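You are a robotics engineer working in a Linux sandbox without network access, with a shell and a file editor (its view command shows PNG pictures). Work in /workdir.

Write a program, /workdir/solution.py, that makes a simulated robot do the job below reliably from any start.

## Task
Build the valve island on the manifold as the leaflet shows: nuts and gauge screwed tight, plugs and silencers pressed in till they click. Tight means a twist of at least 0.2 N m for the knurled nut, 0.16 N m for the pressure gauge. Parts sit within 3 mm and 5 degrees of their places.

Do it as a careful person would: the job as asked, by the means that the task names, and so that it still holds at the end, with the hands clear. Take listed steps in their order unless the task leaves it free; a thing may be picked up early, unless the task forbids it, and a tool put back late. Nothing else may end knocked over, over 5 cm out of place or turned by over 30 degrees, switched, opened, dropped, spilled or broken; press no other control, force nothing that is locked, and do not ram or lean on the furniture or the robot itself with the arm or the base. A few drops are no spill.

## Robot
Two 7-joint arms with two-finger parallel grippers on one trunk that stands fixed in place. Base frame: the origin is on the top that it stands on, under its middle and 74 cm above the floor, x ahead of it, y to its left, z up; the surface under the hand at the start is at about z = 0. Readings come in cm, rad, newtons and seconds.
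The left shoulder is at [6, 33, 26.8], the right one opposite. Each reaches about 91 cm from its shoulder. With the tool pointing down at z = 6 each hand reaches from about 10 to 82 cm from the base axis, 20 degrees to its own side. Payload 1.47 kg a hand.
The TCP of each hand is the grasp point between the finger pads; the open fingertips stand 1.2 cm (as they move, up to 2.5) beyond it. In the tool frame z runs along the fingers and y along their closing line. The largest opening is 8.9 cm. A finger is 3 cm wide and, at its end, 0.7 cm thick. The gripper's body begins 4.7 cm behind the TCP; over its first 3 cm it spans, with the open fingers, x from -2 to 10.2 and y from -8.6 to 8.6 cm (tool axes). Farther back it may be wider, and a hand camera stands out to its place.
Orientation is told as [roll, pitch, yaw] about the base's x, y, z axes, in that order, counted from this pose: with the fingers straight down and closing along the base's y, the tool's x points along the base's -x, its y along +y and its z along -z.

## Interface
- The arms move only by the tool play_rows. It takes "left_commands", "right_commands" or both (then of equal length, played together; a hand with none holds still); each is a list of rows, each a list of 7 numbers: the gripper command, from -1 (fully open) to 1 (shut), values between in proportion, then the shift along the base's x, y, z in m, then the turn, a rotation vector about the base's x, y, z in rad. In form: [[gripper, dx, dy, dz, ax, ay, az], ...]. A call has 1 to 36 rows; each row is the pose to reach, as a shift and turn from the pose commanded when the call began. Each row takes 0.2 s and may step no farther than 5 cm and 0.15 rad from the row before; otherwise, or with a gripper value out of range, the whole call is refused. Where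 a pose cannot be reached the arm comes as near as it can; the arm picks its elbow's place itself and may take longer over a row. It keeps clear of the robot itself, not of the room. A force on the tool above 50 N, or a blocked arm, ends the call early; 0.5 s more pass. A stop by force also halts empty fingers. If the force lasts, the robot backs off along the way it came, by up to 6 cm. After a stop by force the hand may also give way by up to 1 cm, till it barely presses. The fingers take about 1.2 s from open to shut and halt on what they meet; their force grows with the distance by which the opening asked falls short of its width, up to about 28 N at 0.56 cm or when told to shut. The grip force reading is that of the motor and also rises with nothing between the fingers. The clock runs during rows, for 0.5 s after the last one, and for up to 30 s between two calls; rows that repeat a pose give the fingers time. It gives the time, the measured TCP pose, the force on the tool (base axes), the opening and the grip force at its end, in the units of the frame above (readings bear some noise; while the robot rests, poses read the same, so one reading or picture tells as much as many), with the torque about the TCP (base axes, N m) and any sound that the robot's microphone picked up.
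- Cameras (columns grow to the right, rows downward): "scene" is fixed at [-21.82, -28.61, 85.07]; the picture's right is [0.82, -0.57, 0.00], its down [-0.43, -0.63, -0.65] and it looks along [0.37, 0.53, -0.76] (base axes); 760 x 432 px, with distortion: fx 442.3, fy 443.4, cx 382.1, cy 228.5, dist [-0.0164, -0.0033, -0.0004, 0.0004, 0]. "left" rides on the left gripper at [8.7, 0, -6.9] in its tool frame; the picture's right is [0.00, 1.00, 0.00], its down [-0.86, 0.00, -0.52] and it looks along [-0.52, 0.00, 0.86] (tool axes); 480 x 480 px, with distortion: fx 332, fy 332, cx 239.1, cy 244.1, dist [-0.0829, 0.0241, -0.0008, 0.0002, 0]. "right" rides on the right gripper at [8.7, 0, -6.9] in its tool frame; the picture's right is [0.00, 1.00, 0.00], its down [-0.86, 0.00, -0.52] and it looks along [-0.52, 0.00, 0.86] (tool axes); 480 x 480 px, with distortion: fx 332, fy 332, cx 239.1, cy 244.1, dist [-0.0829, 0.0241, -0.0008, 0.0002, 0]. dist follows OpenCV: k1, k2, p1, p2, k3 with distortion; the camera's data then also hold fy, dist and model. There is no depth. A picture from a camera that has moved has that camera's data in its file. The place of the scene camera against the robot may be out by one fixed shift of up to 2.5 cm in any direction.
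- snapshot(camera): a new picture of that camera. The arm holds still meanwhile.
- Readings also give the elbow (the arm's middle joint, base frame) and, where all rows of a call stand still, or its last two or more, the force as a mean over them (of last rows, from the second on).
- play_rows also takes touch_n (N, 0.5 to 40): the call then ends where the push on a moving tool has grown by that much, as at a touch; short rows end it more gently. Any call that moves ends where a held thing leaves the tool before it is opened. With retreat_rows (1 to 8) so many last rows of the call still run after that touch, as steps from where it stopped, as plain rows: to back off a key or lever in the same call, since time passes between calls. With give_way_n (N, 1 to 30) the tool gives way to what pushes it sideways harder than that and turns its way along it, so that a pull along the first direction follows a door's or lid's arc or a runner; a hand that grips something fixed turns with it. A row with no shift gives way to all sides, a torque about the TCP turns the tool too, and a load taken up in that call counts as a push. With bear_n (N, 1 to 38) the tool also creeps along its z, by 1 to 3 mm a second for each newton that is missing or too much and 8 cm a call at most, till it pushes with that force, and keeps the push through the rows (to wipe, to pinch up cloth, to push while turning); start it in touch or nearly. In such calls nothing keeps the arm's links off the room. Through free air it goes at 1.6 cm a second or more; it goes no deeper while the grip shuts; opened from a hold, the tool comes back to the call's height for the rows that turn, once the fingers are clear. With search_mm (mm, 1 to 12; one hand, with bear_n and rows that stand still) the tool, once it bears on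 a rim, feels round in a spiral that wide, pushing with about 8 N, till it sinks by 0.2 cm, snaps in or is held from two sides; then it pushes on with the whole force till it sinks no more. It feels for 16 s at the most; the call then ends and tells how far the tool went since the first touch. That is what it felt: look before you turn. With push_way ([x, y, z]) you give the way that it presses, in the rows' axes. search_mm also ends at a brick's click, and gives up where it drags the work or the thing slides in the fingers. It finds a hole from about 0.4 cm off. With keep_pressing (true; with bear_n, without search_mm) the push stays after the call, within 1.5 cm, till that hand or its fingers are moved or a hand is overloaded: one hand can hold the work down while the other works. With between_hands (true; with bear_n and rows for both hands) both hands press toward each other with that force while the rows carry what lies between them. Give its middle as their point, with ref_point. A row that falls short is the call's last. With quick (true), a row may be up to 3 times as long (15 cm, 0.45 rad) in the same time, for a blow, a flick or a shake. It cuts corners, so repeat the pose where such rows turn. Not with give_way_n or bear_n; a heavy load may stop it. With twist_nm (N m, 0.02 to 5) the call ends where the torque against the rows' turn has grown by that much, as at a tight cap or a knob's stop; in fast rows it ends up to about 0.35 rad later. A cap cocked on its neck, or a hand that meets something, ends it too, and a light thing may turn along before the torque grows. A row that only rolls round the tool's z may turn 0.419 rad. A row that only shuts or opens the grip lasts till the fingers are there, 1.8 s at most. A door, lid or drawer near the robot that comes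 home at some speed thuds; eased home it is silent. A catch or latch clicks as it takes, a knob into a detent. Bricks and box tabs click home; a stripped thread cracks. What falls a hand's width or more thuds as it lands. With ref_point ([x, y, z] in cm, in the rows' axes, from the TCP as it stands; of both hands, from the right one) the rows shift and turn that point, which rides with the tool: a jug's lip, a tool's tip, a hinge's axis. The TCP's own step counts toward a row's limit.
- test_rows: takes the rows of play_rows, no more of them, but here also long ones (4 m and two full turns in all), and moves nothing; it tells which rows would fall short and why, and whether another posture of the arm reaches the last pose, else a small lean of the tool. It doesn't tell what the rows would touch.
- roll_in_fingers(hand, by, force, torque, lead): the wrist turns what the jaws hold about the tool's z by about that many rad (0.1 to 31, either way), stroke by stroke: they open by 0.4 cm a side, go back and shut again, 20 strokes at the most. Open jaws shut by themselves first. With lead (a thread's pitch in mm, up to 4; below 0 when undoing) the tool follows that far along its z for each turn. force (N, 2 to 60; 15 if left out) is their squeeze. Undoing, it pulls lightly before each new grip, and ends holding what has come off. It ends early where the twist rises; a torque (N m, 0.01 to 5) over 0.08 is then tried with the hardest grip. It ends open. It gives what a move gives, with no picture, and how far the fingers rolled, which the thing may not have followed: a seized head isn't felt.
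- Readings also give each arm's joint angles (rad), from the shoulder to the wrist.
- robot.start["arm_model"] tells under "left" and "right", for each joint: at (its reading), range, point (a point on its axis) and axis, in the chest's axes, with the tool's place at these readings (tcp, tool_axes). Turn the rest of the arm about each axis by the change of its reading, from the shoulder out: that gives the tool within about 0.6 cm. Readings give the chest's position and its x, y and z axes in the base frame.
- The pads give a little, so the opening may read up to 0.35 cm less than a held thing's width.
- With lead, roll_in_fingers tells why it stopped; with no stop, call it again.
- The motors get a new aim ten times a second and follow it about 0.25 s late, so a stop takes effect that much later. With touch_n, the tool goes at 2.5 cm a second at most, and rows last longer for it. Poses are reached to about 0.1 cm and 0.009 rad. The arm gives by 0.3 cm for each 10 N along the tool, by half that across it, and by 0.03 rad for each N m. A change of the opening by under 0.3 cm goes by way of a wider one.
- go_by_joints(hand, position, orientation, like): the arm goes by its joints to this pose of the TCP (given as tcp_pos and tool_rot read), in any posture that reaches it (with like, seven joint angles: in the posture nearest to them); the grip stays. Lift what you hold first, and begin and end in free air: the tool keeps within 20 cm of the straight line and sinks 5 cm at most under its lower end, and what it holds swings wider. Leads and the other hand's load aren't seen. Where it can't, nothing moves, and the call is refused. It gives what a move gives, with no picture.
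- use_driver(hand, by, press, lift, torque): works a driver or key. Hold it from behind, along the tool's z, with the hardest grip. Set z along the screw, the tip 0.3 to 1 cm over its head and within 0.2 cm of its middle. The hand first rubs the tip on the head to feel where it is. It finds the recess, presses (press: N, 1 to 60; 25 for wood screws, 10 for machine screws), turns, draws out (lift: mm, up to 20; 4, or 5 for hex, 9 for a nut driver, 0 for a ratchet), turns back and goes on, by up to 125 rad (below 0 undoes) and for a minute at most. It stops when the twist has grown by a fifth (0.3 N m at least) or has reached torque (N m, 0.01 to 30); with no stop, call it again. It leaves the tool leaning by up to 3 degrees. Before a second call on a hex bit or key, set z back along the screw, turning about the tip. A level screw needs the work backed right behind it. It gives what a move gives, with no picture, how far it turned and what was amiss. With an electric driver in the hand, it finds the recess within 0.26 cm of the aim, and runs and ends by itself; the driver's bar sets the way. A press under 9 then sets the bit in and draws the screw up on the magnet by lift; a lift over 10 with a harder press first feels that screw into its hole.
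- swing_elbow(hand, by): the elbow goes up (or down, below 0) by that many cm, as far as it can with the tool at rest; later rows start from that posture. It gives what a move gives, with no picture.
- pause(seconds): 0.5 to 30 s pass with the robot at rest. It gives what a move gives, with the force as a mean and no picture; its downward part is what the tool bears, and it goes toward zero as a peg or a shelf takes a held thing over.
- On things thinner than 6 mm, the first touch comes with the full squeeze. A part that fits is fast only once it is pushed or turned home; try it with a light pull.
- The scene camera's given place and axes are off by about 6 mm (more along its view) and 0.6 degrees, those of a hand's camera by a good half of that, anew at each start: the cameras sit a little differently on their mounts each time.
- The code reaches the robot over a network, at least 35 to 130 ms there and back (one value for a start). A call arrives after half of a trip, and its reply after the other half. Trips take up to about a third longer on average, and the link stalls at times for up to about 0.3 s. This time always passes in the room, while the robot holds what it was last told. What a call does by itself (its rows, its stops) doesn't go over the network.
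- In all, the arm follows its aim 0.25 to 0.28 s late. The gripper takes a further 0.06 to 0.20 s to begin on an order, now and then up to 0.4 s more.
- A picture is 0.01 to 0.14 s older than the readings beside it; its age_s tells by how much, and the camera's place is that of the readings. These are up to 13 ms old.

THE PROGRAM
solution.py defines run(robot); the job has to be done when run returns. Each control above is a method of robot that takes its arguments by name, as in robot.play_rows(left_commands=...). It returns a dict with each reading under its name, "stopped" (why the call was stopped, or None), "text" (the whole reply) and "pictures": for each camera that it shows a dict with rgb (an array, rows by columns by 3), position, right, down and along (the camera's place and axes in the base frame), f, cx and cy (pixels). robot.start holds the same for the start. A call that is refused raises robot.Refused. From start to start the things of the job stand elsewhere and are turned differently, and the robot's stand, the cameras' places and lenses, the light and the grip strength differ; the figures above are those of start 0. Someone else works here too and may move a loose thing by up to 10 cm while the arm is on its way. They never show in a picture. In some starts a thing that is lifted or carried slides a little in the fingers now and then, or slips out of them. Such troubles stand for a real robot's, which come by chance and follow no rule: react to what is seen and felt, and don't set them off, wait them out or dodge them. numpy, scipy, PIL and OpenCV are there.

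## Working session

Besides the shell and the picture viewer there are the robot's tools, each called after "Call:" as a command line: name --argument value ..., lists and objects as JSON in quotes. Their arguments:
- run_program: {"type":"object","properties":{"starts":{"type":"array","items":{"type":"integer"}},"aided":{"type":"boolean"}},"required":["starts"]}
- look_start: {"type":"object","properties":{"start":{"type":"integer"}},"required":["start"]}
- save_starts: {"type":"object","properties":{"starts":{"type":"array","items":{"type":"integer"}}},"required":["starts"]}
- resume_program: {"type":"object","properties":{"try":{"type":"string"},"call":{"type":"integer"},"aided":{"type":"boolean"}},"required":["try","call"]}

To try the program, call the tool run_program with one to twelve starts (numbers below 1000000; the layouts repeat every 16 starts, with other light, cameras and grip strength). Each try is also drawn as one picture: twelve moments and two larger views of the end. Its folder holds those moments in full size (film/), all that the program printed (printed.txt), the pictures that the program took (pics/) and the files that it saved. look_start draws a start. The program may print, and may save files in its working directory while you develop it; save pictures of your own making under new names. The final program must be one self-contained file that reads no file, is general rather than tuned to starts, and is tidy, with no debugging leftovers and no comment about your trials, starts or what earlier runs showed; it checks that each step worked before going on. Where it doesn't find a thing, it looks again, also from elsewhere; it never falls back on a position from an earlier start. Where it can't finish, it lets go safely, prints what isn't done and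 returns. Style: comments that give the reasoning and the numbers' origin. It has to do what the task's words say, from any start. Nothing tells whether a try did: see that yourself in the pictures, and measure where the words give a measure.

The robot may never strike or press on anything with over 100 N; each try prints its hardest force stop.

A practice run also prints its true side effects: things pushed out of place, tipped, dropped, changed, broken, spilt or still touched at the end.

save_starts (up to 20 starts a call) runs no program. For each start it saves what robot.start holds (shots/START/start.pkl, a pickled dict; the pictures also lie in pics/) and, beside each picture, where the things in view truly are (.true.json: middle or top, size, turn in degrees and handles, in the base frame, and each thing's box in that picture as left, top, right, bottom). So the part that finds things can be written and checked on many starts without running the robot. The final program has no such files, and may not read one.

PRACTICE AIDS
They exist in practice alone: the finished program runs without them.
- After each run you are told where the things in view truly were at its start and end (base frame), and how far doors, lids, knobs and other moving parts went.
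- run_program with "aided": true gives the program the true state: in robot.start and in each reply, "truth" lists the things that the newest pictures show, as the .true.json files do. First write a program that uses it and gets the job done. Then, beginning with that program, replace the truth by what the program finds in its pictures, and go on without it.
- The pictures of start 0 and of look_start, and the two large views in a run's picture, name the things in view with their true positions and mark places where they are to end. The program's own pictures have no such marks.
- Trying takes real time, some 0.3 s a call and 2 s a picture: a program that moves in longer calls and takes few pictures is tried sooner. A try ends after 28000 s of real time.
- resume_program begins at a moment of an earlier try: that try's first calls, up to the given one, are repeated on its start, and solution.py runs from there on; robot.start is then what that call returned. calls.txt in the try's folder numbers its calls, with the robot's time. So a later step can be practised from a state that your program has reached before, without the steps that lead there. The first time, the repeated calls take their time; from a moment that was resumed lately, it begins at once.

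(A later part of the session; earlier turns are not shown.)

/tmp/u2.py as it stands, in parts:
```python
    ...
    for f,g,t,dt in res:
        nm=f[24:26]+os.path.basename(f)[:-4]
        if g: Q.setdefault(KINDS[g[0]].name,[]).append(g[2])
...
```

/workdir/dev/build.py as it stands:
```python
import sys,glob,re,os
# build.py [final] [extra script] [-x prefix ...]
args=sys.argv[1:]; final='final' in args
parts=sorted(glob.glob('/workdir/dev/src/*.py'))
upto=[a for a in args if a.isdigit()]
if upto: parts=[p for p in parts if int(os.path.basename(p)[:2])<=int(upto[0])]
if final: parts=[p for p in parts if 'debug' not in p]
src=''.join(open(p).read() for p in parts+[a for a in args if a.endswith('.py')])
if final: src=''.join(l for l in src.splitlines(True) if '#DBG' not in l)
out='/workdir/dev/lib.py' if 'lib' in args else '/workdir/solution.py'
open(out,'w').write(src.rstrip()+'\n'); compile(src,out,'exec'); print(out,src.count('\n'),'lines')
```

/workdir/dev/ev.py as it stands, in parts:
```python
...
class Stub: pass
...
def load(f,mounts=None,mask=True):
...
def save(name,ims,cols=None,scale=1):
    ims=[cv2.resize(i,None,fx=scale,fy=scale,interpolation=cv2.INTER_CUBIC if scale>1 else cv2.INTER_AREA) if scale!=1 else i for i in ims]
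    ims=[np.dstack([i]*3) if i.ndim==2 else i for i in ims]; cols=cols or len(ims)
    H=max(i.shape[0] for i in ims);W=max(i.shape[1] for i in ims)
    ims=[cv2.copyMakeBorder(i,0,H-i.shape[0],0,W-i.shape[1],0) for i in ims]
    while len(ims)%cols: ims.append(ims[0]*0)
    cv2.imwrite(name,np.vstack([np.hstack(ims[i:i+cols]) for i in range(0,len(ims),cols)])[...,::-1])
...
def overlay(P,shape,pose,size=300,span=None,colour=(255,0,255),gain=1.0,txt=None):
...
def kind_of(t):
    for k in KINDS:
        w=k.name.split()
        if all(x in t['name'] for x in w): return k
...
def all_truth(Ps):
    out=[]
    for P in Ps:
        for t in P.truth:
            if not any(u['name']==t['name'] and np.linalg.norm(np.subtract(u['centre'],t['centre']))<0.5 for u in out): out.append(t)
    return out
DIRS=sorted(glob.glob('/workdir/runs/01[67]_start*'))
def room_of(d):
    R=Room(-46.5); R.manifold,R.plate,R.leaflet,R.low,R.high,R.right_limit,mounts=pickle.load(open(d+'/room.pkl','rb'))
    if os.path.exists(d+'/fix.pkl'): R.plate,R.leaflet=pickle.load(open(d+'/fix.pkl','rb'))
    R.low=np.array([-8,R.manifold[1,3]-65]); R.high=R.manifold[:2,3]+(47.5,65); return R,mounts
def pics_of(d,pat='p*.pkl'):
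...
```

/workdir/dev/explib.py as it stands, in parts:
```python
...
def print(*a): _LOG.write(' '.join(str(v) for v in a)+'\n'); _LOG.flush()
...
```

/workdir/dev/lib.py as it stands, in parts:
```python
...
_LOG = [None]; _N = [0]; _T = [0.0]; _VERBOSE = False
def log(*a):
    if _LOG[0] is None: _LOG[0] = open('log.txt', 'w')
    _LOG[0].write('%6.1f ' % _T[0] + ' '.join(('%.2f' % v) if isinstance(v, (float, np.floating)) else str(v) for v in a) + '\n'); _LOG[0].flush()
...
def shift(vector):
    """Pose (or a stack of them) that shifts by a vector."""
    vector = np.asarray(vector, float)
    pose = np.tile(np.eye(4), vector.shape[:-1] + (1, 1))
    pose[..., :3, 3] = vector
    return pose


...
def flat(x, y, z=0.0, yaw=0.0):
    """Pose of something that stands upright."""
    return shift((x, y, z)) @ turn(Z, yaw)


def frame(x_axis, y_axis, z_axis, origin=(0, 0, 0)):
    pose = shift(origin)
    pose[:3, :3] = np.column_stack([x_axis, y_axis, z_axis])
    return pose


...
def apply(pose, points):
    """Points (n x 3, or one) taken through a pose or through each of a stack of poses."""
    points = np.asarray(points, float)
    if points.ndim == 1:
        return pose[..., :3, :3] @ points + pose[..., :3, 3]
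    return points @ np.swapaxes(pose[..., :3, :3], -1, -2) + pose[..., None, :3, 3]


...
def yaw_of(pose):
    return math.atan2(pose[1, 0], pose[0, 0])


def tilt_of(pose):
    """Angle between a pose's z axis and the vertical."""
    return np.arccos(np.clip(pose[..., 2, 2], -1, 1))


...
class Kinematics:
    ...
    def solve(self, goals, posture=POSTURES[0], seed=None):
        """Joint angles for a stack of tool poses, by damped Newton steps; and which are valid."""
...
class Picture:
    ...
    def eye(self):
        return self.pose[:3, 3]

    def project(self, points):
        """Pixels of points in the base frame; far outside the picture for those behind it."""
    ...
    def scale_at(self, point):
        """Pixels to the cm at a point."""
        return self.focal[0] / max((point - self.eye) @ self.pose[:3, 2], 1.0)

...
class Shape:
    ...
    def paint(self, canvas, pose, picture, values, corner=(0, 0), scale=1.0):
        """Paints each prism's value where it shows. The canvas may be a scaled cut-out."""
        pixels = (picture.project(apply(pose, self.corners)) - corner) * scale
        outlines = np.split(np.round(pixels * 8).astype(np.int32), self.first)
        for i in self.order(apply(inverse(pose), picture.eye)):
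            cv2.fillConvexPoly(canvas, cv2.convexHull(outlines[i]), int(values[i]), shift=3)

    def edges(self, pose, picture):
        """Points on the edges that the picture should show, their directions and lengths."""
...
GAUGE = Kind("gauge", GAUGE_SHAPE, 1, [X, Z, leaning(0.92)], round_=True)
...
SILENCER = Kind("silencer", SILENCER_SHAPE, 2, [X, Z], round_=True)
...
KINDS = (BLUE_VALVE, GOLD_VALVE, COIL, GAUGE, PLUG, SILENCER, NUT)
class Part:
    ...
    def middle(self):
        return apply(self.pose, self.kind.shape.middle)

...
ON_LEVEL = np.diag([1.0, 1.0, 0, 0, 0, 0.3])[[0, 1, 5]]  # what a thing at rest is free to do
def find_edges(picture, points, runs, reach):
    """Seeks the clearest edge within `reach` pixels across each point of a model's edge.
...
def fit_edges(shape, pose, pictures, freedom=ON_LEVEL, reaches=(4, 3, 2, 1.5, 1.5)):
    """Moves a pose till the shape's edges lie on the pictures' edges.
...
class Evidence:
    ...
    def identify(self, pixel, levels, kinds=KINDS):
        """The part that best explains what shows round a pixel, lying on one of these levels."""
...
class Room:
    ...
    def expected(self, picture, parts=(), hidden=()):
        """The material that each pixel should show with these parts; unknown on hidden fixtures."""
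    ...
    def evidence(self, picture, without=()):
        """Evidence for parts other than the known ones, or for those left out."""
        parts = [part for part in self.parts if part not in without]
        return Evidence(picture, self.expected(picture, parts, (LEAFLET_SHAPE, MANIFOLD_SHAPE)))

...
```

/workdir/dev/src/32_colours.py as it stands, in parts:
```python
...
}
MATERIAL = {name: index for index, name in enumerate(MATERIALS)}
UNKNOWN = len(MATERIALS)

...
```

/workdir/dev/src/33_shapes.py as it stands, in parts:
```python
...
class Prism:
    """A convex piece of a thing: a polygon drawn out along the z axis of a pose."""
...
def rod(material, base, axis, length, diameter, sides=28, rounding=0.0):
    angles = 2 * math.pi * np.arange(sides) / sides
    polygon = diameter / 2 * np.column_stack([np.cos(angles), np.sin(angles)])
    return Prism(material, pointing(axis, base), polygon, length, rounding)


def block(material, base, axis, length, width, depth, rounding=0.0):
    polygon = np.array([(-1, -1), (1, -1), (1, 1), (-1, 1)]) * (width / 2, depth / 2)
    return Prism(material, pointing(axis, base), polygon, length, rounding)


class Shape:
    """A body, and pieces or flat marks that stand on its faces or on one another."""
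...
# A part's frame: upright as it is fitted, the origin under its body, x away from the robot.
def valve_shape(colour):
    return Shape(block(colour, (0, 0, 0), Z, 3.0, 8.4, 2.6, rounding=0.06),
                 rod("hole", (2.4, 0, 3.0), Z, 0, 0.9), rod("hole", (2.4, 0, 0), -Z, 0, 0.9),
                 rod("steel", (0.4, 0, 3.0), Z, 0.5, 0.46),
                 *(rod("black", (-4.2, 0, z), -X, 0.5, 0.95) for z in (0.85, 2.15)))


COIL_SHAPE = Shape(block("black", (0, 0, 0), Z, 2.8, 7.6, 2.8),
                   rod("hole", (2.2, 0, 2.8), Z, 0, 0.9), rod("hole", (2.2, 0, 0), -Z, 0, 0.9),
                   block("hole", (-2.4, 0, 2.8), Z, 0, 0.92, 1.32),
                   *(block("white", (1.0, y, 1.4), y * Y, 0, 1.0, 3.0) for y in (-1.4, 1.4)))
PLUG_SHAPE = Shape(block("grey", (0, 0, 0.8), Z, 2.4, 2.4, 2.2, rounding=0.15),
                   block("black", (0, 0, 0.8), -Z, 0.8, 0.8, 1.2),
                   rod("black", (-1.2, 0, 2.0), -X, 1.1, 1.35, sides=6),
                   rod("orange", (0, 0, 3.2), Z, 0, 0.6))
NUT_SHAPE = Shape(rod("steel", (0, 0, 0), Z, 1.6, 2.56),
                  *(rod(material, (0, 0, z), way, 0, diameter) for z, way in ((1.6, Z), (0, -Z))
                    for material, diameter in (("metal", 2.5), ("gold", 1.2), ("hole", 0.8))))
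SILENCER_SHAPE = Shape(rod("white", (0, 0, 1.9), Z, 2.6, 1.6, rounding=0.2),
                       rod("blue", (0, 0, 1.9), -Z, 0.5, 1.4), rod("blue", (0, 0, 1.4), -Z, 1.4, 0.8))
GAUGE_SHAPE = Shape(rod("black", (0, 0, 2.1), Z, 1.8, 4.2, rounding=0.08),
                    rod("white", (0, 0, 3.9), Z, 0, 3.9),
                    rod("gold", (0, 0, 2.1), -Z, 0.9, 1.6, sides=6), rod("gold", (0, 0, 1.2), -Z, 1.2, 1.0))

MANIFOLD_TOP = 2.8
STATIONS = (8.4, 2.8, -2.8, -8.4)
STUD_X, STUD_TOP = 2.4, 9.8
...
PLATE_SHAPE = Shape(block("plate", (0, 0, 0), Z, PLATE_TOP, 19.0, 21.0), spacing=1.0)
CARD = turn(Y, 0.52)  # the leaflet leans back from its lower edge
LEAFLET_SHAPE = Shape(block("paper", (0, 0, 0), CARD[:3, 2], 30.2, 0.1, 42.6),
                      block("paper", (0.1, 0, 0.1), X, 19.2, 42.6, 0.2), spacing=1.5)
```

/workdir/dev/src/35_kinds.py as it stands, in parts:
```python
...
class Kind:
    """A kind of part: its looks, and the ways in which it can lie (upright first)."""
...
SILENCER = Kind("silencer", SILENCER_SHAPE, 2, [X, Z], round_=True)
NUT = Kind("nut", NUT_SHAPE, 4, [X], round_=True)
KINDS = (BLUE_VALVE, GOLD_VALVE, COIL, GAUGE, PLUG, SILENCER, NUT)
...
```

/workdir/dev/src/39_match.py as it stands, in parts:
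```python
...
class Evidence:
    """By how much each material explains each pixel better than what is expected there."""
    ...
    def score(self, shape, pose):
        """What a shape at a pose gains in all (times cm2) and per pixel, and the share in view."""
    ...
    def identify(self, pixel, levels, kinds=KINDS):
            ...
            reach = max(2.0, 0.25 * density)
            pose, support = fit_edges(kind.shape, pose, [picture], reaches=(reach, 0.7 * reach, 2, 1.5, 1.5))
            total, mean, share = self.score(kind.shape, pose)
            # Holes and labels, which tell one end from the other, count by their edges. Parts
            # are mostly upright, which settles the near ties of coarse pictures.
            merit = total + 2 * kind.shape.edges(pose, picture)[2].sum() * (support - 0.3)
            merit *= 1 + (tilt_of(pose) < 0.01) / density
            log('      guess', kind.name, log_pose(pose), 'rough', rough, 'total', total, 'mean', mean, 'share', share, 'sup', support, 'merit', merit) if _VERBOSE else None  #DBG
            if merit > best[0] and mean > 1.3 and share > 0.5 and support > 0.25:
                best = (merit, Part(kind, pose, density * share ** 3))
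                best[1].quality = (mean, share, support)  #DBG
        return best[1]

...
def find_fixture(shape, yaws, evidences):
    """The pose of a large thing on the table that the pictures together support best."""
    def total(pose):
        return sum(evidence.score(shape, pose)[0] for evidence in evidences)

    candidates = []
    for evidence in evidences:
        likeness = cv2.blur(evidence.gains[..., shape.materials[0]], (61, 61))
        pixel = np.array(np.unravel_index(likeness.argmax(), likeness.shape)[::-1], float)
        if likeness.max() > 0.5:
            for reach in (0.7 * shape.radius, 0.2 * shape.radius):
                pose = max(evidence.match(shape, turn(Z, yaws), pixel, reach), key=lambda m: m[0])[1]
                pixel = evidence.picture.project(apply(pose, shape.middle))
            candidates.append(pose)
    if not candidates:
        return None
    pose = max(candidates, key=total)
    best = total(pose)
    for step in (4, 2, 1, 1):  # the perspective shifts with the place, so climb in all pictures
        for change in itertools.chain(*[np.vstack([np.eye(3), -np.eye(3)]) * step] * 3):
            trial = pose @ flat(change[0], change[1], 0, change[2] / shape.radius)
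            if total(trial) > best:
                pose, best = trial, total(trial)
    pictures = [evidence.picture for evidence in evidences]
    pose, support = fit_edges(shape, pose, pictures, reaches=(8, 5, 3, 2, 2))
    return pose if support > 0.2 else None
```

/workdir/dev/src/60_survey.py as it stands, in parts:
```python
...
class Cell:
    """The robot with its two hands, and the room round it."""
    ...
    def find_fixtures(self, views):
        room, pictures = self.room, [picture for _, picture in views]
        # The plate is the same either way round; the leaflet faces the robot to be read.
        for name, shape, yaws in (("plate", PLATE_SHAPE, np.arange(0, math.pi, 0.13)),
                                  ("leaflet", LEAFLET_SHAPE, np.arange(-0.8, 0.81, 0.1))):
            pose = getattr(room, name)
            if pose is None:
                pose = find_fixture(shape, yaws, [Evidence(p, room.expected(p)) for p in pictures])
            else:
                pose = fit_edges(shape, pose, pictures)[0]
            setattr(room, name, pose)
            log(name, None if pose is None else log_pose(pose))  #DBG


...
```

View /tmp/a.png

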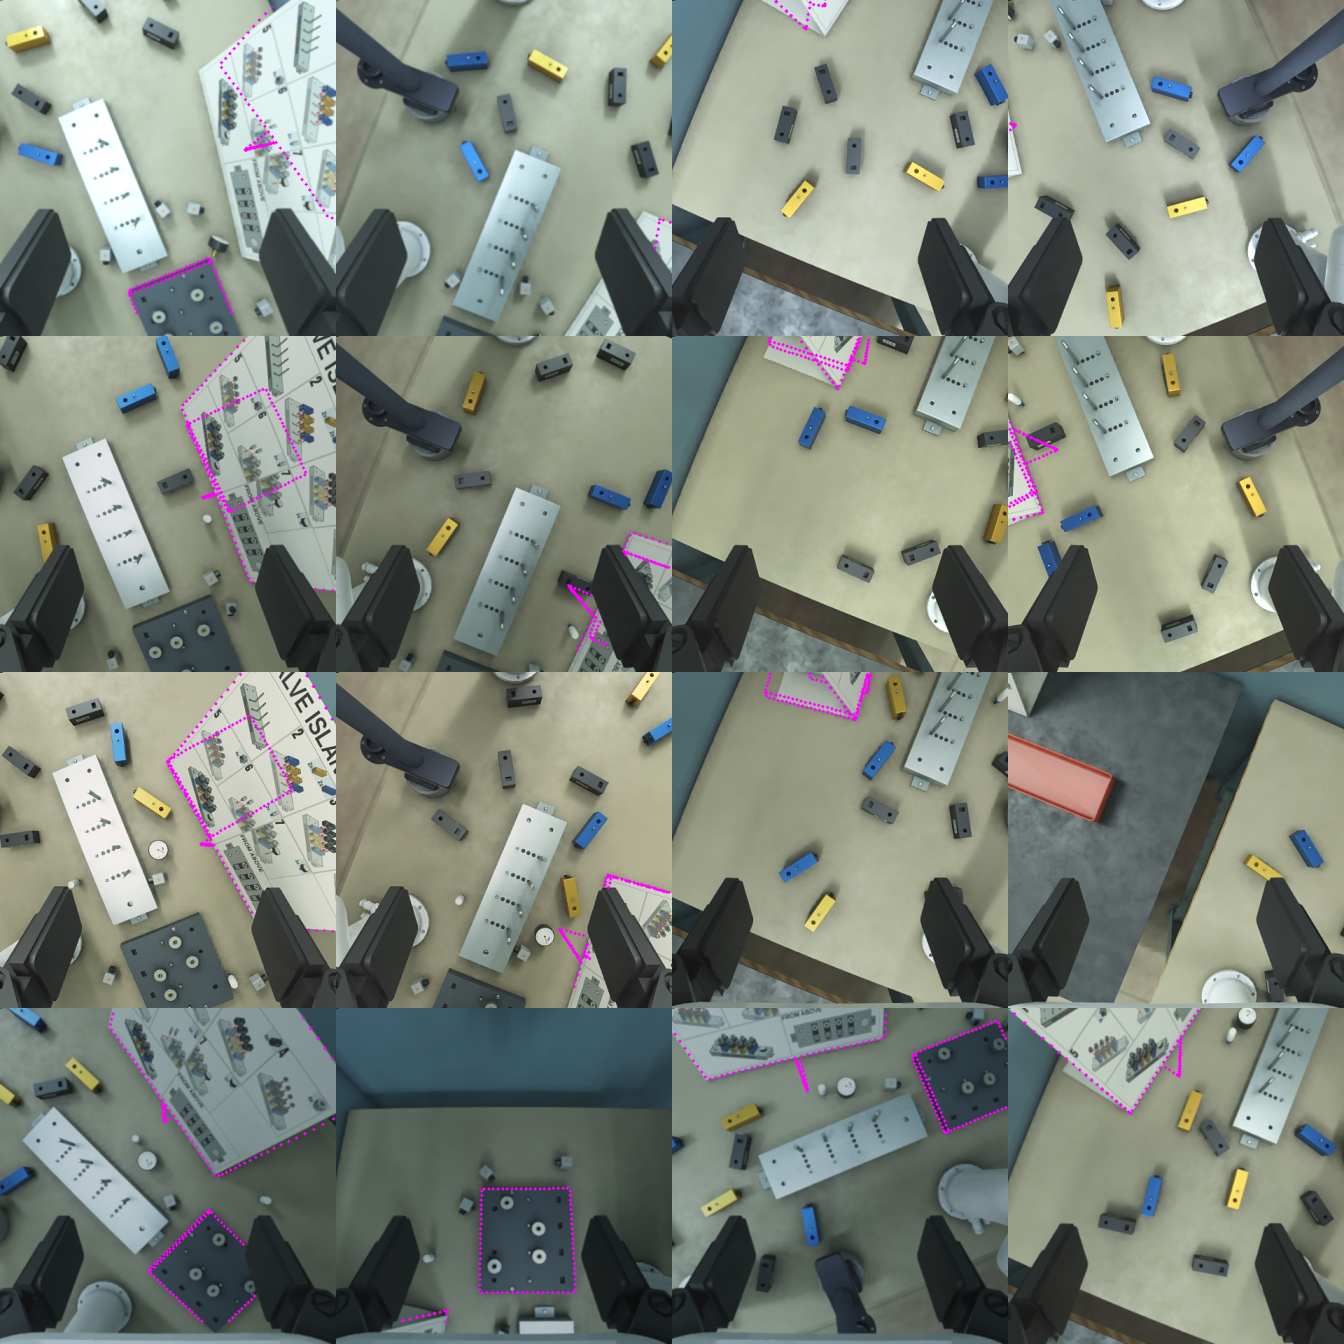

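```bash
cd /workdir && python - <<'EOF'
p='dev/src/33_shapes.py'; s=open(p).read()
old=s[s.index("LEAFLET_SHAPE = "):]
new='''LEAFLET_SHAPE = Shape(Prism("paper", frame(X, Z, -Y, (0, 21.3, 0)),
                            np.array([(0, 0), (19.3, 0), 30.2 * CARD[::2, 2]]), 42.6), spacing=1.5)


'''
s=s.replace(old,new); open(p,'w').write(s)
p='dev/src/60_survey.py'; s=open(p).read()
s=s.replace('''        # The plate is the same either way round; the leaflet faces the robot to be read.
        for name, shape, yaws in (("plate", PLATE_SHAPE, np.arange(0, math.pi, 0.13)),
                                  ("leaflet", LEAFLET_SHAPE, np.arange(-0.8, 0.81, 0.1))):
            pose = getattr(room, name)
            if pose is None:
                pose = find_fixture(shape, yaws, [Evidence(p, room.expected(p)) for p in pictures])
''','''        # The leaflet faces the robot to be read; the plate is the same either way round.
        for name, shape, yaws in (("leaflet", LEAFLET_SHAPE, np.arange(-0.8, 0.81, 0.1)),
                                  ("plate", PLATE_SHAPE, np.arange(0, math.pi, 0.13))):
            pose = getattr(room, name)
            if pose is None:
                pose = find_fixture(shape, yaws, [room.evidence(picture) for picture in pictures])
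''')
open(p,'w').write(s)
p='dev/src/39_match.py'; s=open(p).read()
s=s.replace('''    return pose if support > 0.2 else None''','''    log('   fixture support', support, 'total', total(pose) / len(evidences), [np.array(e.score(shape, pose)[1:]) for e in evidences])  #DBG
    return pose if support > 0.2 else None''')
open(p,'w').write(s)
EOF
python dev/build.py lib; cat > /tmp/u6.py <<'EOF'
import sys; sys.path.insert(0,'/workdir/dev')
from ev import *
from multiprocessing import Pool
import io
def work(d):
    cv2.setNumThreads(1); lib._LOG[0]=io.StringIO()
    R,Ps=pics_of(d,'p*over*'); R.plate=R.leaflet=None; Ps=Ps[:6]
    c=Stub(); c.room=R; t=time.time()
    Cell.find_fixtures(c,[(None,P) for P in Ps]); t=time.time()-t
    if R.plate is not None and R.leaflet is not None: pickle.dump((R.plate,R.leaflet),open(d+'/fix.pkl','wb'))
    sup=re.findall(r'support (\S+) total (\S+)',lib._LOG[0].getvalue())
    return '%s %.1fs '%(d[-2:],t)+' '.join('None' if p is None else str(p[:2,3]-R.manifold[:2,3])+' %.0f'%math.degrees(yaw_of(p)) for p in (R.leaflet,R.plate))+str(sup)
if __name__=='__main__': print('\n'.join(Pool(2).map(work,DIRS)))
EOF
export OMP_NUM_THREADS=1 OPENBLAS_NUM_THREADS=1; python /tmp/u6.py
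```

```text
/workdir/dev/lib.py 1505 lines
28 2.3s [23.4  2.6] -10 [  3.55 -33.5 ] 0[('0.60', '642.18'), ('0.86', '707.34')]
29 1.4s [24.24 -4.33] -0 [  3.47 -33.47] -0[('0.65', '519.93'), ('0.77', '1124.23')]
30 1.4s [23.73  6.67] -10 [  3.43 -33.45] 0[('0.76', '542.19'), ('0.70', '1109.25')]
31 1.5s [23.12 -5.21] -9 [  3.53 -33.51] -0[('0.50', '157.40'), ('0.96', '108.58')]
32 1.7s [22.59 -2.59] 0 [  3.39 -33.5 ] -180[('0.52', '832.91'), ('0.58', '1388.38')]
33 1.9s [19.36 -4.39] 7 [  3.53 -33.5 ] 0[('0.29', '668.78'), ('0.82', '122.77')]
34 1.4s [22.71 -3.08] -1 [  3.54 -33.46] -180[('0.58', '691.08'), ('0.90', '161.11')]
35 1.9s [24.38 -9.6 ] 7 [  3.3  -33.44] -0[('0.60', '500.78'), ('0.55', '1103.54')]
36 1.7s [24.   -4.31] 9 [  4.14 -33.72] 180[('0.81', '584.08'), ('0.83', '94.78')]
37 1.6s [23.18 -5.83] -12 [  3.5  -33.49] 180[('0.59', '587.63'), ('0.77', '1124.05')]
38 1.5s [ 21.91 -11.  ] -0 [  3.52 -33.55] 0[('0.59', '622.90'), ('0.79', '383.51')]
39 2.7s [ 23.66 -10.08] 0 [  3.5  -33.48] -180[('0.53', '556.05'), ('0.89', '577.73')]
40 1.3s [ 21.62 -10.4 ] 8 [  3.6  -33.45] 0[('0.62', '575.16'), ('0.93', '223.38')]
41 1.5s [24.56 -5.15] -1 [  3.43 -33.49] 180[('0.59', '702.41'), ('0.86', '357.41')]
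42 1.8s [24.74 -2.52] 6 [  3.47 -33.53] -180[('0.45', '724.62'), ('0.73', '844.76')]
43 1.5s [24.74 -0.89] 7 [  3.47 -33.49] -0[('0.67', '561.95'), ('0.91', '223.02')]
```

```bash
cd /workdir && cat >> dev/ev.py <<'EOF'
def true_pose(t):
    k=kind_of(t); T=flat(0,0,0,math.radians(t['yaw']+90)); m=apply(T,k.shape.middle); lvl=2.0 if t['centre'][2]-k.shape.middle[2]>1 else 0.0
    return k,shift((t['centre'][0]-m[0],t['centre'][1]-m[1],lvl))@T
EOF
cat > /tmp/u7.py <<'EOF'
import sys; sys.path.insert(0,'/workdir/dev')
from ev import *
from multiprocessing import Pool
def work(d):
    cv2.setNumThreads(1)
    R,Ps=pics_of(d,'p*'); out=[]; T=all_truth(Ps[:6]); fits=[]
    for P in Ps:
        close='over' not in P.f and 'cal' not in P.f
        ev=R.evidence(P); cands=[true_pose(t) for t in P.truth if kind_of(t) and t['tilt']<2]
        if close:
            for k in (SILENCER,GAUGE):
                f=ev.identify(P.centre,[0.0],[k])
                if f and tilt_of(f.pose)<0.01 and f.quality[2]>0.45 and f.quality[0]>1.8 and not any(np.linalg.norm(c[1][:2,3]-f.pose[:2,3])<3 for c in cands): cands.append((k,f.pose))
        for k,pose in cands:
            if np.abs(P.project(apply(pose,k.shape.middle))-P.centre).max()>(120 if close else 200): continue
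            pose,sup=fit_edges(k.shape,pose,[P])
            if sup<0.3: continue
            if close: fits.append((P.f,KINDS.index(k),pose,sup))
            cv=np.full_like(P.clear,99); k.shape.paint(cv,pose,P,range(len(k.shape.prisms)))
            for i in range(len(k.shape.prisms)):
                m=(cv==i)&(P.clear>0)
                if close: m=cv2.erode(m.astype(np.uint8),np.ones((3,3)))>0
                if m.sum()>3: c=P.colours[m]; out.append((k.name,i,close,c[np.random.randint(len(c),size=40)]))
    return out,fits
if __name__=='__main__':
    r=Pool(2).map(work,DIRS); res=sum([a for a,b in r],[]); pickle.dump(sum([b for a,b in r],[]),open('/tmp/fits.pkl','wb')); pickle.dump(res,open('/tmp/cols.pkl','wb'))
    G={}
    for n,i,cl,c in res: G.setdefault((n,i,cl),[]).append(c)
    for key in sorted(G):
        if len(G[key])<4 or key[0]=='gold valve' and key[1]>0: continue
        c=np.vstack(G[key]); k=[k for k in KINDS if k.name==key[0]][0]; lo,md,hi=np.percentile(c,[16,50,84],axis=0)
        print(key,k.shape.prisms[key[1]].material,len(G[key]),np.round((lo+hi)/2,3).tolist(),np.round((hi-lo)/2,3).tolist())
EOF
export OMP_NUM_THREADS=1 OPENBLAS_NUM_THREADS=1; time python /tmp/u7.py | sed 's/\(\.[0-9][0-9][0-9]\)[0-9]*/\1/g'
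```

```text
('blue valve', 0, False) blue 162 [-0.344, -0.786, -0.016] [0.256, 0.348, 0.041]
('blue valve', 0, True) blue 46 [-0.359, -0.843, -0.029] [0.328, 0.292, 0.044]
('blue valve', 1, False) hole 149 [-0.755, -1.028, -0.071] [0.273, 0.122, 0.065]
('blue valve', 1, True) hole 44 [-0.988, -0.642, -0.146] [0.208, 0.231, 0.053]
('blue valve', 3, False) steel 150 [-0.217, -0.765, -0.036] [0.215, 0.188, 0.027]
('blue valve', 3, True) steel 44 [-0.281, -0.404, -0.041] [0.502, 0.177, 0.024]
('blue valve', 4, False) black 110 [-0.621, -0.194, -0.029] [0.29, 0.162, 0.02]
('blue valve', 4, True) black 19 [-0.812, -0.113, -0.047] [0.23, 0.059, 0.026]
('blue valve', 5, False) black 150 [-0.529, -0.227, -0.034] [0.302, 0.162, 0.021]
('blue valve', 5, True) black 37 [-0.661, -0.127, -0.037] [0.242, 0.061, 0.024]
('coil', 0, False) black 319 [-0.506, -0.149, -0.034] [0.18, 0.077, 0.017]
('coil', 0, True) black 83 [-0.579, -0.16, -0.042] [0.227, 0.067, 0.013]
('coil', 1, False) hole 299 [-0.919, -0.202, -0.052] [0.281, 0.023, 0.012]
('coil', 1, True) hole 74 [-1.105, -0.147, -0.065] [0.212, 0.051, 0.02]
('coil', 3, False) hole 304 [-0.827, -0.199, -0.054] [0.251, 0.022, 0.011]
('coil', 3, True) hole 76 [-1.041, -0.154, -0.07] [0.205, 0.044, 0.015]
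('coil', 4, False) white 137 [-0.487, -0.087, -0.012] [0.183, 0.031, 0.009]
('coil', 4, True) white 22 [-0.255, -0.074, 0.0] [0.232, 0.023, 0.011]
('coil', 5, False) white 149 [-0.461, -0.085, -0.012] [0.187, 0.036, 0.01]
('coil', 5, True) white 26 [-0.11, -0.088, -0.003] [0.249, 0.056, 0.012]
('gauge', 0, False) black 11 [-0.443, -0.085, -0.013] [0.221, 0.056, 0.012]
('gauge', 0, True) black 20 [-0.688, -0.102, -0.035] [0.111, 0.052, 0.018]
('gauge', 1, False) white 11 [0.365, -0.142, -0.055] [0.165, 0.021, 0.011]
('gauge', 1, True) white 20 [0.434, -0.147, -0.042] [0.157, 0.023, 0.014]
('gauge', 3, True) gold 12 [-0.668, 0.092, -0.007] [0.104, 0.088, 0.028]
('gold valve', 0, False) gold 149 [-0.155, 0.548, 0.153] [0.309, 0.18, 0.073]
('gold valve', 0, True) gold 52 [-0.156, 0.577, 0.153] [0.319, 0.161, 0.07]
('nut', 0, False) steel 152 [-0.28, -0.222, -0.033] [0.32, 0.044, 0.015]
('nut', 0, True) steel 144 [-0.707, -0.235, -0.031] [0.22, 0.038, 0.017]
('nut', 1, False) metal 152 [0.255, -0.172, -0.037] [0.229, 0.046, 0.026]
('nut', 1, True) metal 150 [0.269, -0.176, -0.039] [0.302, 0.049, 0.035]
('nut', 2, False) gold 151 [0.182, -0.048, -0.008] [0.209, 0.06, 0.029]
('nut', 2, True) gold 127 [0.058, 0.11, 0.037] [0.27, 0.106, 0.04]
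('nut', 3, False) hole 151 [-0.309, 0.141, 0.052] [0.289, 0.12, 0.041]
('nut', 3, True) hole 138 [-0.724, 0.19, 0.054] [0.235, 0.15, 0.045]
('plug', 0, False) grey 231 [0.02, -0.154, -0.025] [0.222, 0.055, 0.013]
('plug', 0, True) grey 104 [-0.096, -0.169, -0.021] [0.357, 0.05, 0.015]
('plug', 1, True) black 15 [-0.756, -0.085, -0.029] [0.435, 0.051, 0.026]
('plug', 2, False) black 223 [-0.582, -0.131, -0.026] [0.242, 0.076, 0.018]
('plug', 2, True) black 89 [-0.722, -0.15, -0.04] [0.243, 0.054, 0.017]
('plug', 3, False) orange 224 [0.112, 0.22, -0.041] [0.091, 0.219, 0.02]
('plug', 3, True) orange 89 [-0.056, 0.653, 0.004] [0.16, 0.284, 0.058]
('silencer', 0, False) white 40 [0.236, -0.135, -0.035] [0.213, 0.03, 0.015]
('silencer', 0, True) white 37 [0.148, -0.135, -0.019] [0.324, 0.025, 0.023]
('silencer', 1, False) blue 32 [-0.293, -0.326, -0.049] [0.195, 0.141, 0.021]
('silencer', 1, True) blue 24 [-0.488, -0.463, -0.065] [0.225, 0.198, 0.024]
('silencer', 2, False) blue 33 [-0.361, -0.221, -0.041] [0.158, 0.145, 0.024]
('silencer', 2, True) blue 32 [-0.615, -0.259, -0.06] [0.23, 0.166, 0.027]
real	1m14.053s
user	1m38.896s
sys	0m3.372s
```

```bash
cd /workdir && python - <<'EOF'
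p='dev/src/32_colours.py'; s=open(p).read()
old=s[s.index('    "metal"'):s.index("}\nMATERIAL =")]
new='''    "metal": ((0.22, -0.175, -0.038), (0.3, 0.045, 0.028)),
    "steel": ((-0.6, -0.23, -0.03), (0.28, 0.045, 0.018)),
    "white": ((0.22, -0.138, -0.03), (0.28, 0.028, 0.02)),
    "label": ((-0.25, -0.08, -0.005), (0.28, 0.04, 0.013)),
    "grey": ((-0.05, -0.165, -0.022), (0.32, 0.05, 0.016)),
    "black": ((-0.62, -0.15, -0.037), (0.24, 0.065, 0.018)),
    "hole": ((-1.0, -0.2, -0.07), (0.24, 0.3, 0.05)),
    "gold": ((-0.15, 0.56, 0.155), (0.32, 0.18, 0.07)),
    "brass": ((-0.3, 0.16, 0.04), (0.42, 0.14, 0.04)),
    "blue": ((-0.35, -0.82, -0.02), (0.3, 0.29, 0.045)),
    "navy": ((-0.5, -0.36, -0.06), (0.25, 0.18, 0.025)),
    "orange": ((0.0, 0.5, -0.02), (0.18, 0.3, 0.055)),
'''
s=s.replace(old,new); open(p,'w').write(s)
p='dev/src/33_shapes.py'; s=open(p).read()
s=s.replace('block("white", (1.0, y, 1.4)','block("label", (1.0, y, 1.4)')
s=s.replace('(("metal", 2.5), ("gold", 1.2), ("hole", 0.8))','(("metal", 2.5), ("brass", 1.1))')
s=s.replace('rod("blue", (0, 0, 1.9), -Z, 0.5, 1.4), rod("blue", (0, 0, 1.4), -Z, 1.4, 0.8)','rod("navy", (0, 0, 1.9), -Z, 0.5, 1.4), rod("navy", (0, 0, 1.4), -Z, 1.4, 0.8)')
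s=s.replace('rod("gold", (0, 0, 2.1), -Z, 0.9, 1.6, sides=6), rod("gold", (0, 0, 1.2), -Z, 1.2, 1.0)','rod("brass", (0, 0, 2.1), -Z, 0.9, 1.6, sides=6), rod("brass", (0, 0, 1.2), -Z, 1.2, 1.0)')
open(p,'w').write(s)
EOF
python dev/build.py lib; cat > /tmp/u8.py <<'EOF'
import sys; sys.path.insert(0,'/workdir/dev')
from ev import *
fits=pickle.load(open('/tmp/fits.pkl','rb')); ims=[]; rng=np.random.default_rng(int(sys.argv[1]))
for name in sys.argv[2:]:
    c=[f for f in fits if name in KINDS[f[1]].name and (name in f[0] or 'other' in f[0])]
    for i in rng.permutation(len(c))[:4]:
        f,k,pose,sup=c[i]; P=load(f,room_of(os.path.dirname(f))[1]); pose,sup=fit_edges(KINDS[k].shape,pose,[P])
        ims.append(overlay(P,KINDS[k].shape,pose,380,gain=1.4,txt='%.2f'%sup))
save('/tmp/a.png',ims,4)
EOF
rm -f /tmp/a.png; python /tmp/u8.py 1 silencer nut plug
```

```text
/workdir/dev/lib.py 1508 lines
```

View /tmp/a.png

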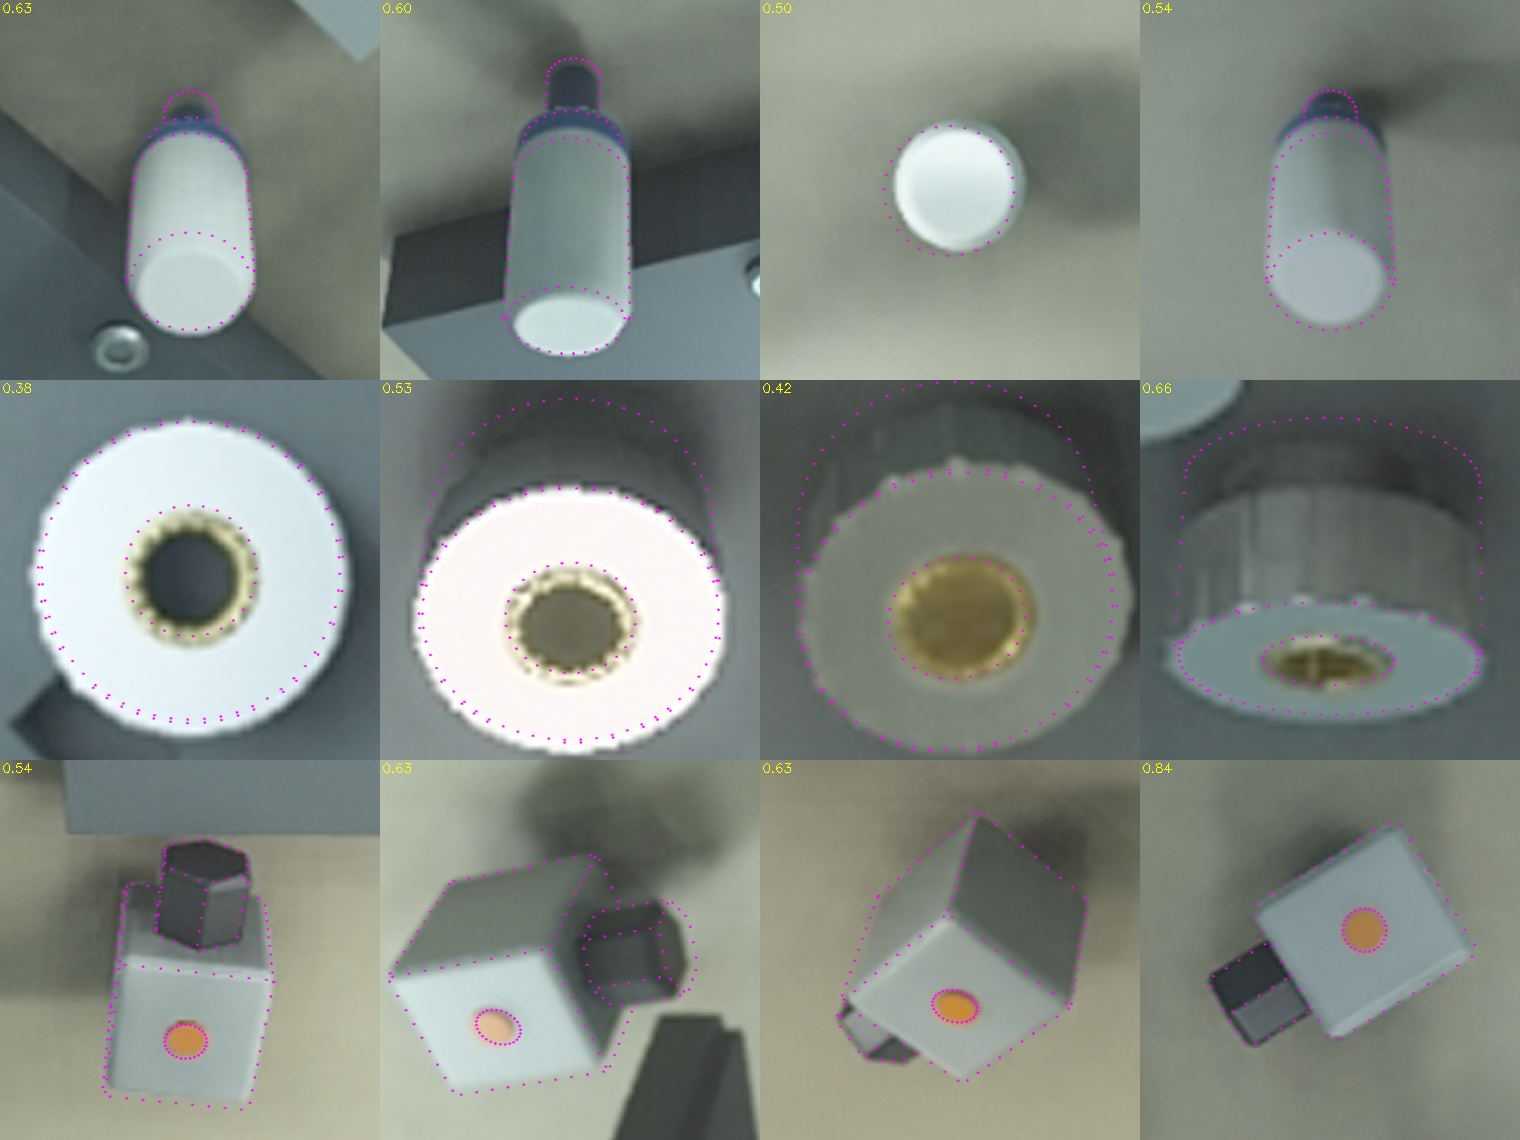

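```bash
cd /workdir && cat > /tmp/u9.py <<'EOF'
import sys; sys.path.insert(0,'/workdir/dev')
from ev import *
from multiprocessing import Pool
fits=pickle.load(open('/tmp/fits.pkl','rb'))
def nut(D,z0,top,d,r,b): return Shape(rod("steel",(0,0,z0),Z,top-z0,D),rod("steel",(0,0,z0),-Z,z0,d),rod("brass",(0,0,top),Z,0,r),rod("brass",(0,0,top),Z,0,b))
def sil(D,z1,z2,top,dt,dc,z0,ds): return Shape(rod("white",(0,0,z1),Z,z2-z1,D),rod("white",(0,0,z2),Z,top-z2,dt),rod("navy",(0,0,z1),-Z,z1-z0,dc),rod("navy",(0,0,z0),-Z,z0,ds))
def gau(D,z1,top,dd,ro,dh,z0,ds): return Shape(rod("black",(0,0,z1),Z,top-z1,D,rounding=ro),rod("white",(0,0,top),Z,0,dd),rod("brass",(0,0,z1),-Z,z1-z0,dh),rod("brass",(0,0,z0),-Z,z0,ds))
def plg(a,b,z0,top,ro,gz,gl,gd,led,tx,ty): return Shape(block("grey",(0,0,z0),Z,top-z0,a,b,rounding=ro),block("black",(0,0,z0),-Z,z0,tx,ty),rod("black",(-a/2,0,gz),-X,gl,gd,sides=6),rod("orange",(0,0,top),Z,0,led))
def val(a,b,top,ro,hx,hd,px,ph,pd,f1,f2,fl,fd): return Shape(block("blue",(0,0,0),Z,top,a,b,rounding=ro),rod("hole",(hx,0,top),Z,0,hd),rod("steel",(px,0,top),Z,ph,pd),*(rod("black",(-a/2,0,z),-X,fl,fd) for z in (f1,f2)))
def coi(a,b,top,hx,hd,sx,sa,sb,lx,lz,lh,lw): return Shape(block("black",(0,0,0),Z,top,a,b),rod("hole",(hx,0,top),Z,0,hd),block("hole",(sx,0,top),Z,0,sa,sb),*(block("label",(lx,y,lz),y*Y,0,lh,lw) for y in (-b/2,b/2)))
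J={'nut':(nut,[2.66,0.4,1.6,1.6,1.12,0.8]),'silencer':(sil,[1.6,1.8,4.3,4.5,1.35,1.5,1.4,0.8]),'gauge':(gau,[4.2,2.1,3.9,3.9,0.08,1.5,1.2,1.0]),
 'plug':(plg,[2.4,2.2,0.8,3.2,0.15,2.0,1.1,1.35,0.6,0.8,1.2]),'valve':(val,[8.4,2.6,3.0,0.06,2.4,0.9,0.4,0.5,0.46,0.85,2.15,0.5,0.95]),'coil':(coi,[7.6,2.8,2.8,2.2,0.9,-2.4,0.92,1.32,1.0,1.4,1.0,3.0])}
def work(name):
    cv2.setNumThreads(1); fn,x=J[name]; x=np.array(x,float); rng=np.random.default_rng(0)
    c=[f for f in fits if name in KINDS[f[1]].name and (name in f[0] or 'other' in f[0])]; D=[]
    for i in rng.permutation(len(c))[:36]:
        P=load(c[i][0],room_of(os.path.dirname(c[i][0]))[1]); D.append([P,c[i][2]])
    for it,reach in enumerate((3,2.5,2,1.5,1.5,1.5)):
        S=fn(*x); H=np.eye(len(x))/0.15**2; g=np.zeros(len(x)); sups=[]
        for e in D:
            P=e[0]; e[1],sup=fit_edges(S,e[1],[P],reaches=(reach,1.5)); sups.append(sup); pose=e[1]
            pts,runs,ln=S.edges(pose,P); across,off,clear=find_edges(P,pts,runs,reach); px=P.project(pts); cols=[]
            for j in range(len(x)):
                y=x.copy(); y[j]-=1e-4; q=fn(*y) if False else e_cache.setdefault((name,it,j),None) or e_cache.__setitem__((name,it,j),fn(*y)) or e_cache[(name,it,j)]
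                p2=q.edges(pose,P)[0]; dd,ii=cKDTree(p2).query(pts); cols.append(np.where(dd<2e-3,((px-P.project(p2[ii]))*across).sum(1)/1e-4,0))
            mid=apply(pose,S.middle); mo=ON_LEVEL[:,None,:3]+np.cross(ON_LEVEL[:,None,3:],pts-mid); B=(((P.project(pts+0.01*mo)-px)/0.01)*across).sum(-1).T
            A=np.array(cols).T; w=clear*ln*P.scale_at(mid)/10/(1+(off/(0.5*reach))**2)**2/0.4**2
            K=np.linalg.inv(B.T@(w[:,None]*B)+np.eye(3)); AB=A.T@(w[:,None]*B)
            H+=A.T@(w[:,None]*A)-AB@K@AB.T; g+=A.T@(w*off)-AB@K@(B.T@(w*off))
        x+=1.3*np.linalg.solve(H,g)
    import inspect
    return name+' sup %.2f '%np.mean(sups)+' '.join('%s=%.3f(%.3f)'%t for t in zip(inspect.signature(fn).parameters,x,np.sqrt(np.diag(np.linalg.inv(H)))))
e_cache={}
if __name__=='__main__': print('\n'.join(Pool(2).map(work,list(J),1)))
EOF
export OMP_NUM_THREADS=1 OPENBLAS_NUM_THREADS=1; time python /tmp/u9.py
```

```text
nut sup 0.81 D=2.638(0.005) z0=0.703(0.030) top=1.649(0.028) d=1.526(0.067) r=1.163(0.005) b=0.822(0.005)
silencer sup 0.66 D=1.615(0.003) z1=1.707(0.010) z2=4.126(0.011) top=4.415(0.008) dt=1.341(0.004) dc=1.608(0.010) z0=1.341(0.014) ds=0.723(0.009)
gauge sup 0.81 D=4.180(0.006) z1=1.914(0.015) top=3.864(0.011) dd=3.871(0.005) ro=0.174(0.008) dh=1.500(0.150) z0=1.200(0.150) ds=0.958(0.024)
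plug sup 0.77 a=2.398(0.005) b=2.193(0.005) z0=0.735(0.022) top=3.141(0.018) ro=0.193(0.009) gz=2.008(0.020) gl=1.060(0.004) gd=1.386(0.005) led=0.579(0.006) tx=0.692(0.075) ty=1.114(0.038)
valve sup 0.87 a=8.345(0.004) b=2.545(0.003) top=2.964(0.004) ro=0.065(0.006) hx=2.414(0.003) hd=0.927(0.004) px=0.397(0.003) ph=0.403(0.008) pd=0.458(0.004) f1=0.789(0.014) f2=2.194(0.009) fl=0.458(0.004) fd=0.864(0.007)
coil sup 0.90 a=7.577(0.003) b=2.788(0.002) top=2.723(0.003) hx=2.207(0.003) hd=0.855(0.004) sx=-2.411(0.002) sa=0.876(0.004) sb=1.268(0.005) lx=1.000(0.004) lz=1.382(0.005) lh=1.011(0.008) lw=3.057(0.007)
real	0m9.988s
user	0m15.721s
sys	0m0.450s
```

```bash
cd /workdir && python - <<'EOF'
p='dev/src/33_shapes.py'; s=open(p).read()
old=s[s.index("def valve_shape"):s.index("MANIFOLD_TOP = ")]
new='''def valve_shape(colour):
    return Shape(block(colour, (0, 0, 0), Z, 2.98, 8.36, 2.56, rounding=0.07),
                 rod("hole", (2.4, 0, 2.98), Z, 0, 0.92), rod("hole", (2.4, 0, 0), -Z, 0, 0.92),
                 rod("grey", (0.4, 0, 2.98), Z, 0.42, 0.46),
                 *(rod("black", (-4.18, 0, z), -X, 0.46, 0.87) for z in (0.8, 2.2)))


COIL_SHAPE = Shape(block("black", (0, 0, 0), Z, 2.75, 7.58, 2.79),
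                   rod("hole", (2.2, 0, 2.75), Z, 0, 0.86), rod("hole", (2.2, 0, 0), -Z, 0, 0.86),
                   block("hole", (-2.4, 0, 2.75), Z, 0, 0.88, 1.27),
                   *(block("label", (1.0, y, 1.4), y * Y, 0, 1.0, 3.05) for y in (-1.4, 1.4)))
PLUG_SHAPE = Shape(block("grey", (0, 0, 0.78), Z, 2.39, 2.4, 2.2, rounding=0.19),
                   block("black", (0, 0, 0.78), -Z, 0.78, 0.75, 1.15),
                   rod("black", (-1.2, 0, 2.0), -X, 1.07, 1.39, sides=6),
                   rod("orange", (0, 0, 3.17), Z, 0, 0.58))
NUT_SHAPE = Shape(rod("steel", (0, 0, 0.5), Z, 1.1, 2.64), rod("metal", (0, 0, 0.5), -Z, 0, 2.64),
                  rod("steel", (0, 0, 0.5), -Z, 0.5, 1.6), rod("brass", (0, 0, 0), -Z, 0, 1.16),
                  *(rod(material, (0, 0, 1.6), Z, 0, diameter)
                    for material, diameter in (("metal", 2.64), ("brass", 1.16), ("brass", 0.82))))
SILENCER_SHAPE = Shape(rod("white", (0, 0, 1.73), Z, 2.45, 1.6), rod("white", (0, 0, 4.18), Z, 0.28, 1.34),
                       rod("navy", (0, 0, 1.73), -Z, 0.35, 1.6), rod("navy", (0, 0, 1.38), -Z, 1.38, 0.74))
GAUGE_SHAPE = Shape(rod("black", (0, 0, 1.92), Z, 1.96, 4.2, rounding=0.17),
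                    rod("white", (0, 0, 3.88), Z, 0, 3.88), rod("brass", (0, 0, 1.92), -Z, 0.72, 1.4),
                    rod("brass", (0, 0, 1.2), -Z, 1.2, 0.96))

'''
s=s.replace(old,new); open(p,'w').write(s)
p='dev/src/35_kinds.py'; s=open(p).read()
s=s.replace('NUT = Kind("nut", NUT_SHAPE, 4, [X], round_=True)','NUT = Kind("nut", NUT_SHAPE, 4, [X, Z], round_=True)')
open(p,'w').write(s)
p='dev/src/39_match.py'; s=open(p).read()
s=s.replace("mean > 1.3 and share > 0.5 and support > 0.25","mean > 0.3 and share > 0.4 and support > 0.2")
open(p,'w').write(s)
EOF
python dev/build.py lib; sed -i "s/nm=f\[24:26\]/nm=os.path.dirname(f)[-2:]+':'/; s/os.path.basename(f)\[:-4\]/os.path.basename(f)[2:-4]/" /tmp/u2.py; export OMP_NUM_THREADS=1 OPENBLAS_NUM_THREADS=1; time python /tmp/u2.py
```

```text
/workdir/dev/lib.py 1509 lines
28:15_plug NONE grey plug 90
28:16_plug2 MISS plug [42.1, -50.9, 1.1] [3.2  0.45 0.29]
28:22_plug NONE grey plug 0
28:26_valve NONE blue lift valve 0
28:30_coil BAD coil as coil e[-0.    0.08 -0.03] dyaw -0 tilt 180/0 [1.66 1.   0.87]
28:32_valve BAD gold valve as gold valve e[-0.34  0.05 -0.09] dyaw 5 tilt 174/0 [3.36 1.   0.54]
28:33_valve NONE blue lift valve 0
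29:20_plug NONE grey plug 0
29:26_coil NONE black coil 0
29:28_coil NONE black coil 0
30:16_nut NONE knurled nut 0
30:29_coil NONE black coil 0
30:30_valve NONE gold stroke valve 0
31:22_nut NONE knurled nut 0
31:27_plug NONE grey plug 0
31:32_valve NONE blue lift valve 0
32:13_silencer NONE white silencer 0
32:18_plug NONE grey plug 0
32:21_valve NONE gold stroke valve 0
32:23_other2 MISS silencer [28.8, 26.0, 2.3] [0.36 1.   0.2 ]
33:19_plug NONE grey plug 0
33:25_gauge2 NONE pressure gauge 0
33:28_plug NONE grey plug 0
33:30_valve NONE blue lift valve 0
33:33_valve NONE blue lift valve 0
33:37_coil NONE black coil 0
34:19_plug2 NONE grey plug 90
34:22_valve NONE gold stroke valve 0
34:26_valve NONE blue lift valve 0
35:28_valve NONE gold stroke valve 0
35:29_coil NONE black coil 0
35:34_coil NONE black coil 0
36:27_plug NONE grey plug 0
36:36_coil NONE black coil 0
37:14_plug MISS plug [46.9, -20.4, 1.6] [2.14 1.   0.25]
37:19_nut NONE knurled nut 0
37:25_coil NONE black coil 0
37:26_plug NONE grey plug 0
37:27_coil NONE black coil 0
37:29_valve NONE gold stroke valve 0
37:37_valve BAD blue valve as blue valve e[-0.68 -0.16 -0.52] dyaw -180 tilt 90/0 [3.22 1.   0.48]
38:16_plug2 NONE grey plug 90
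38:18_plug NONE grey plug 0
38:21_plug NONE grey plug 0
38:27_valve NONE blue lift valve 0
38:30_valve NONE gold stroke valve 0
39:12_plug NONE grey plug 90
39:13_plug2 NONE grey plug 90
39:14_plug NONE grey plug 0
39:19_silencer NONE white silencer 0
40:13_nut NONE knurled nut 0
40:21_plug NONE grey plug 0
41:11_plug NONE grey plug 0
41:28_coil NONE black coil 0
42:30_coil NONE black coil 0
42:31_coil NONE black coil 0
42:34_coil NONE black coil 0
43:11_plug NONE grey plug 0
43:12_nut NONE knurled nut 0
43:23_plug NONE grey plug 0
plug 51 mean [1.98 2.47 3.15] share 0.72 sup [0.25 0.52 0.69]
nut 55 mean [0.78 1.04 2.34] share 1.0 sup [0.57 0.66 0.77]
coil 52 mean [1.66 2.65 3.2 ] share 0.43 sup [0.29 0.81 0.91]
silencer 32 mean [1.31 1.73 3.16] share 0.55 sup [0.41 0.58 0.68]
gauge 21 mean [1.61 1.8  2.87] share 0.43 sup [0.21 0.42 0.78]
gold valve 33 mean [0.36 2.14 3.44] share 0.41 sup [0.2  0.4  0.76]
blue valve 30 mean [2.16 2.4  3.19] share 0.42 sup [0.23 0.48 0.85]
time 0.2620294882191552
real	1m21.563s
user	2m6.213s
sys	0m2.583s
```

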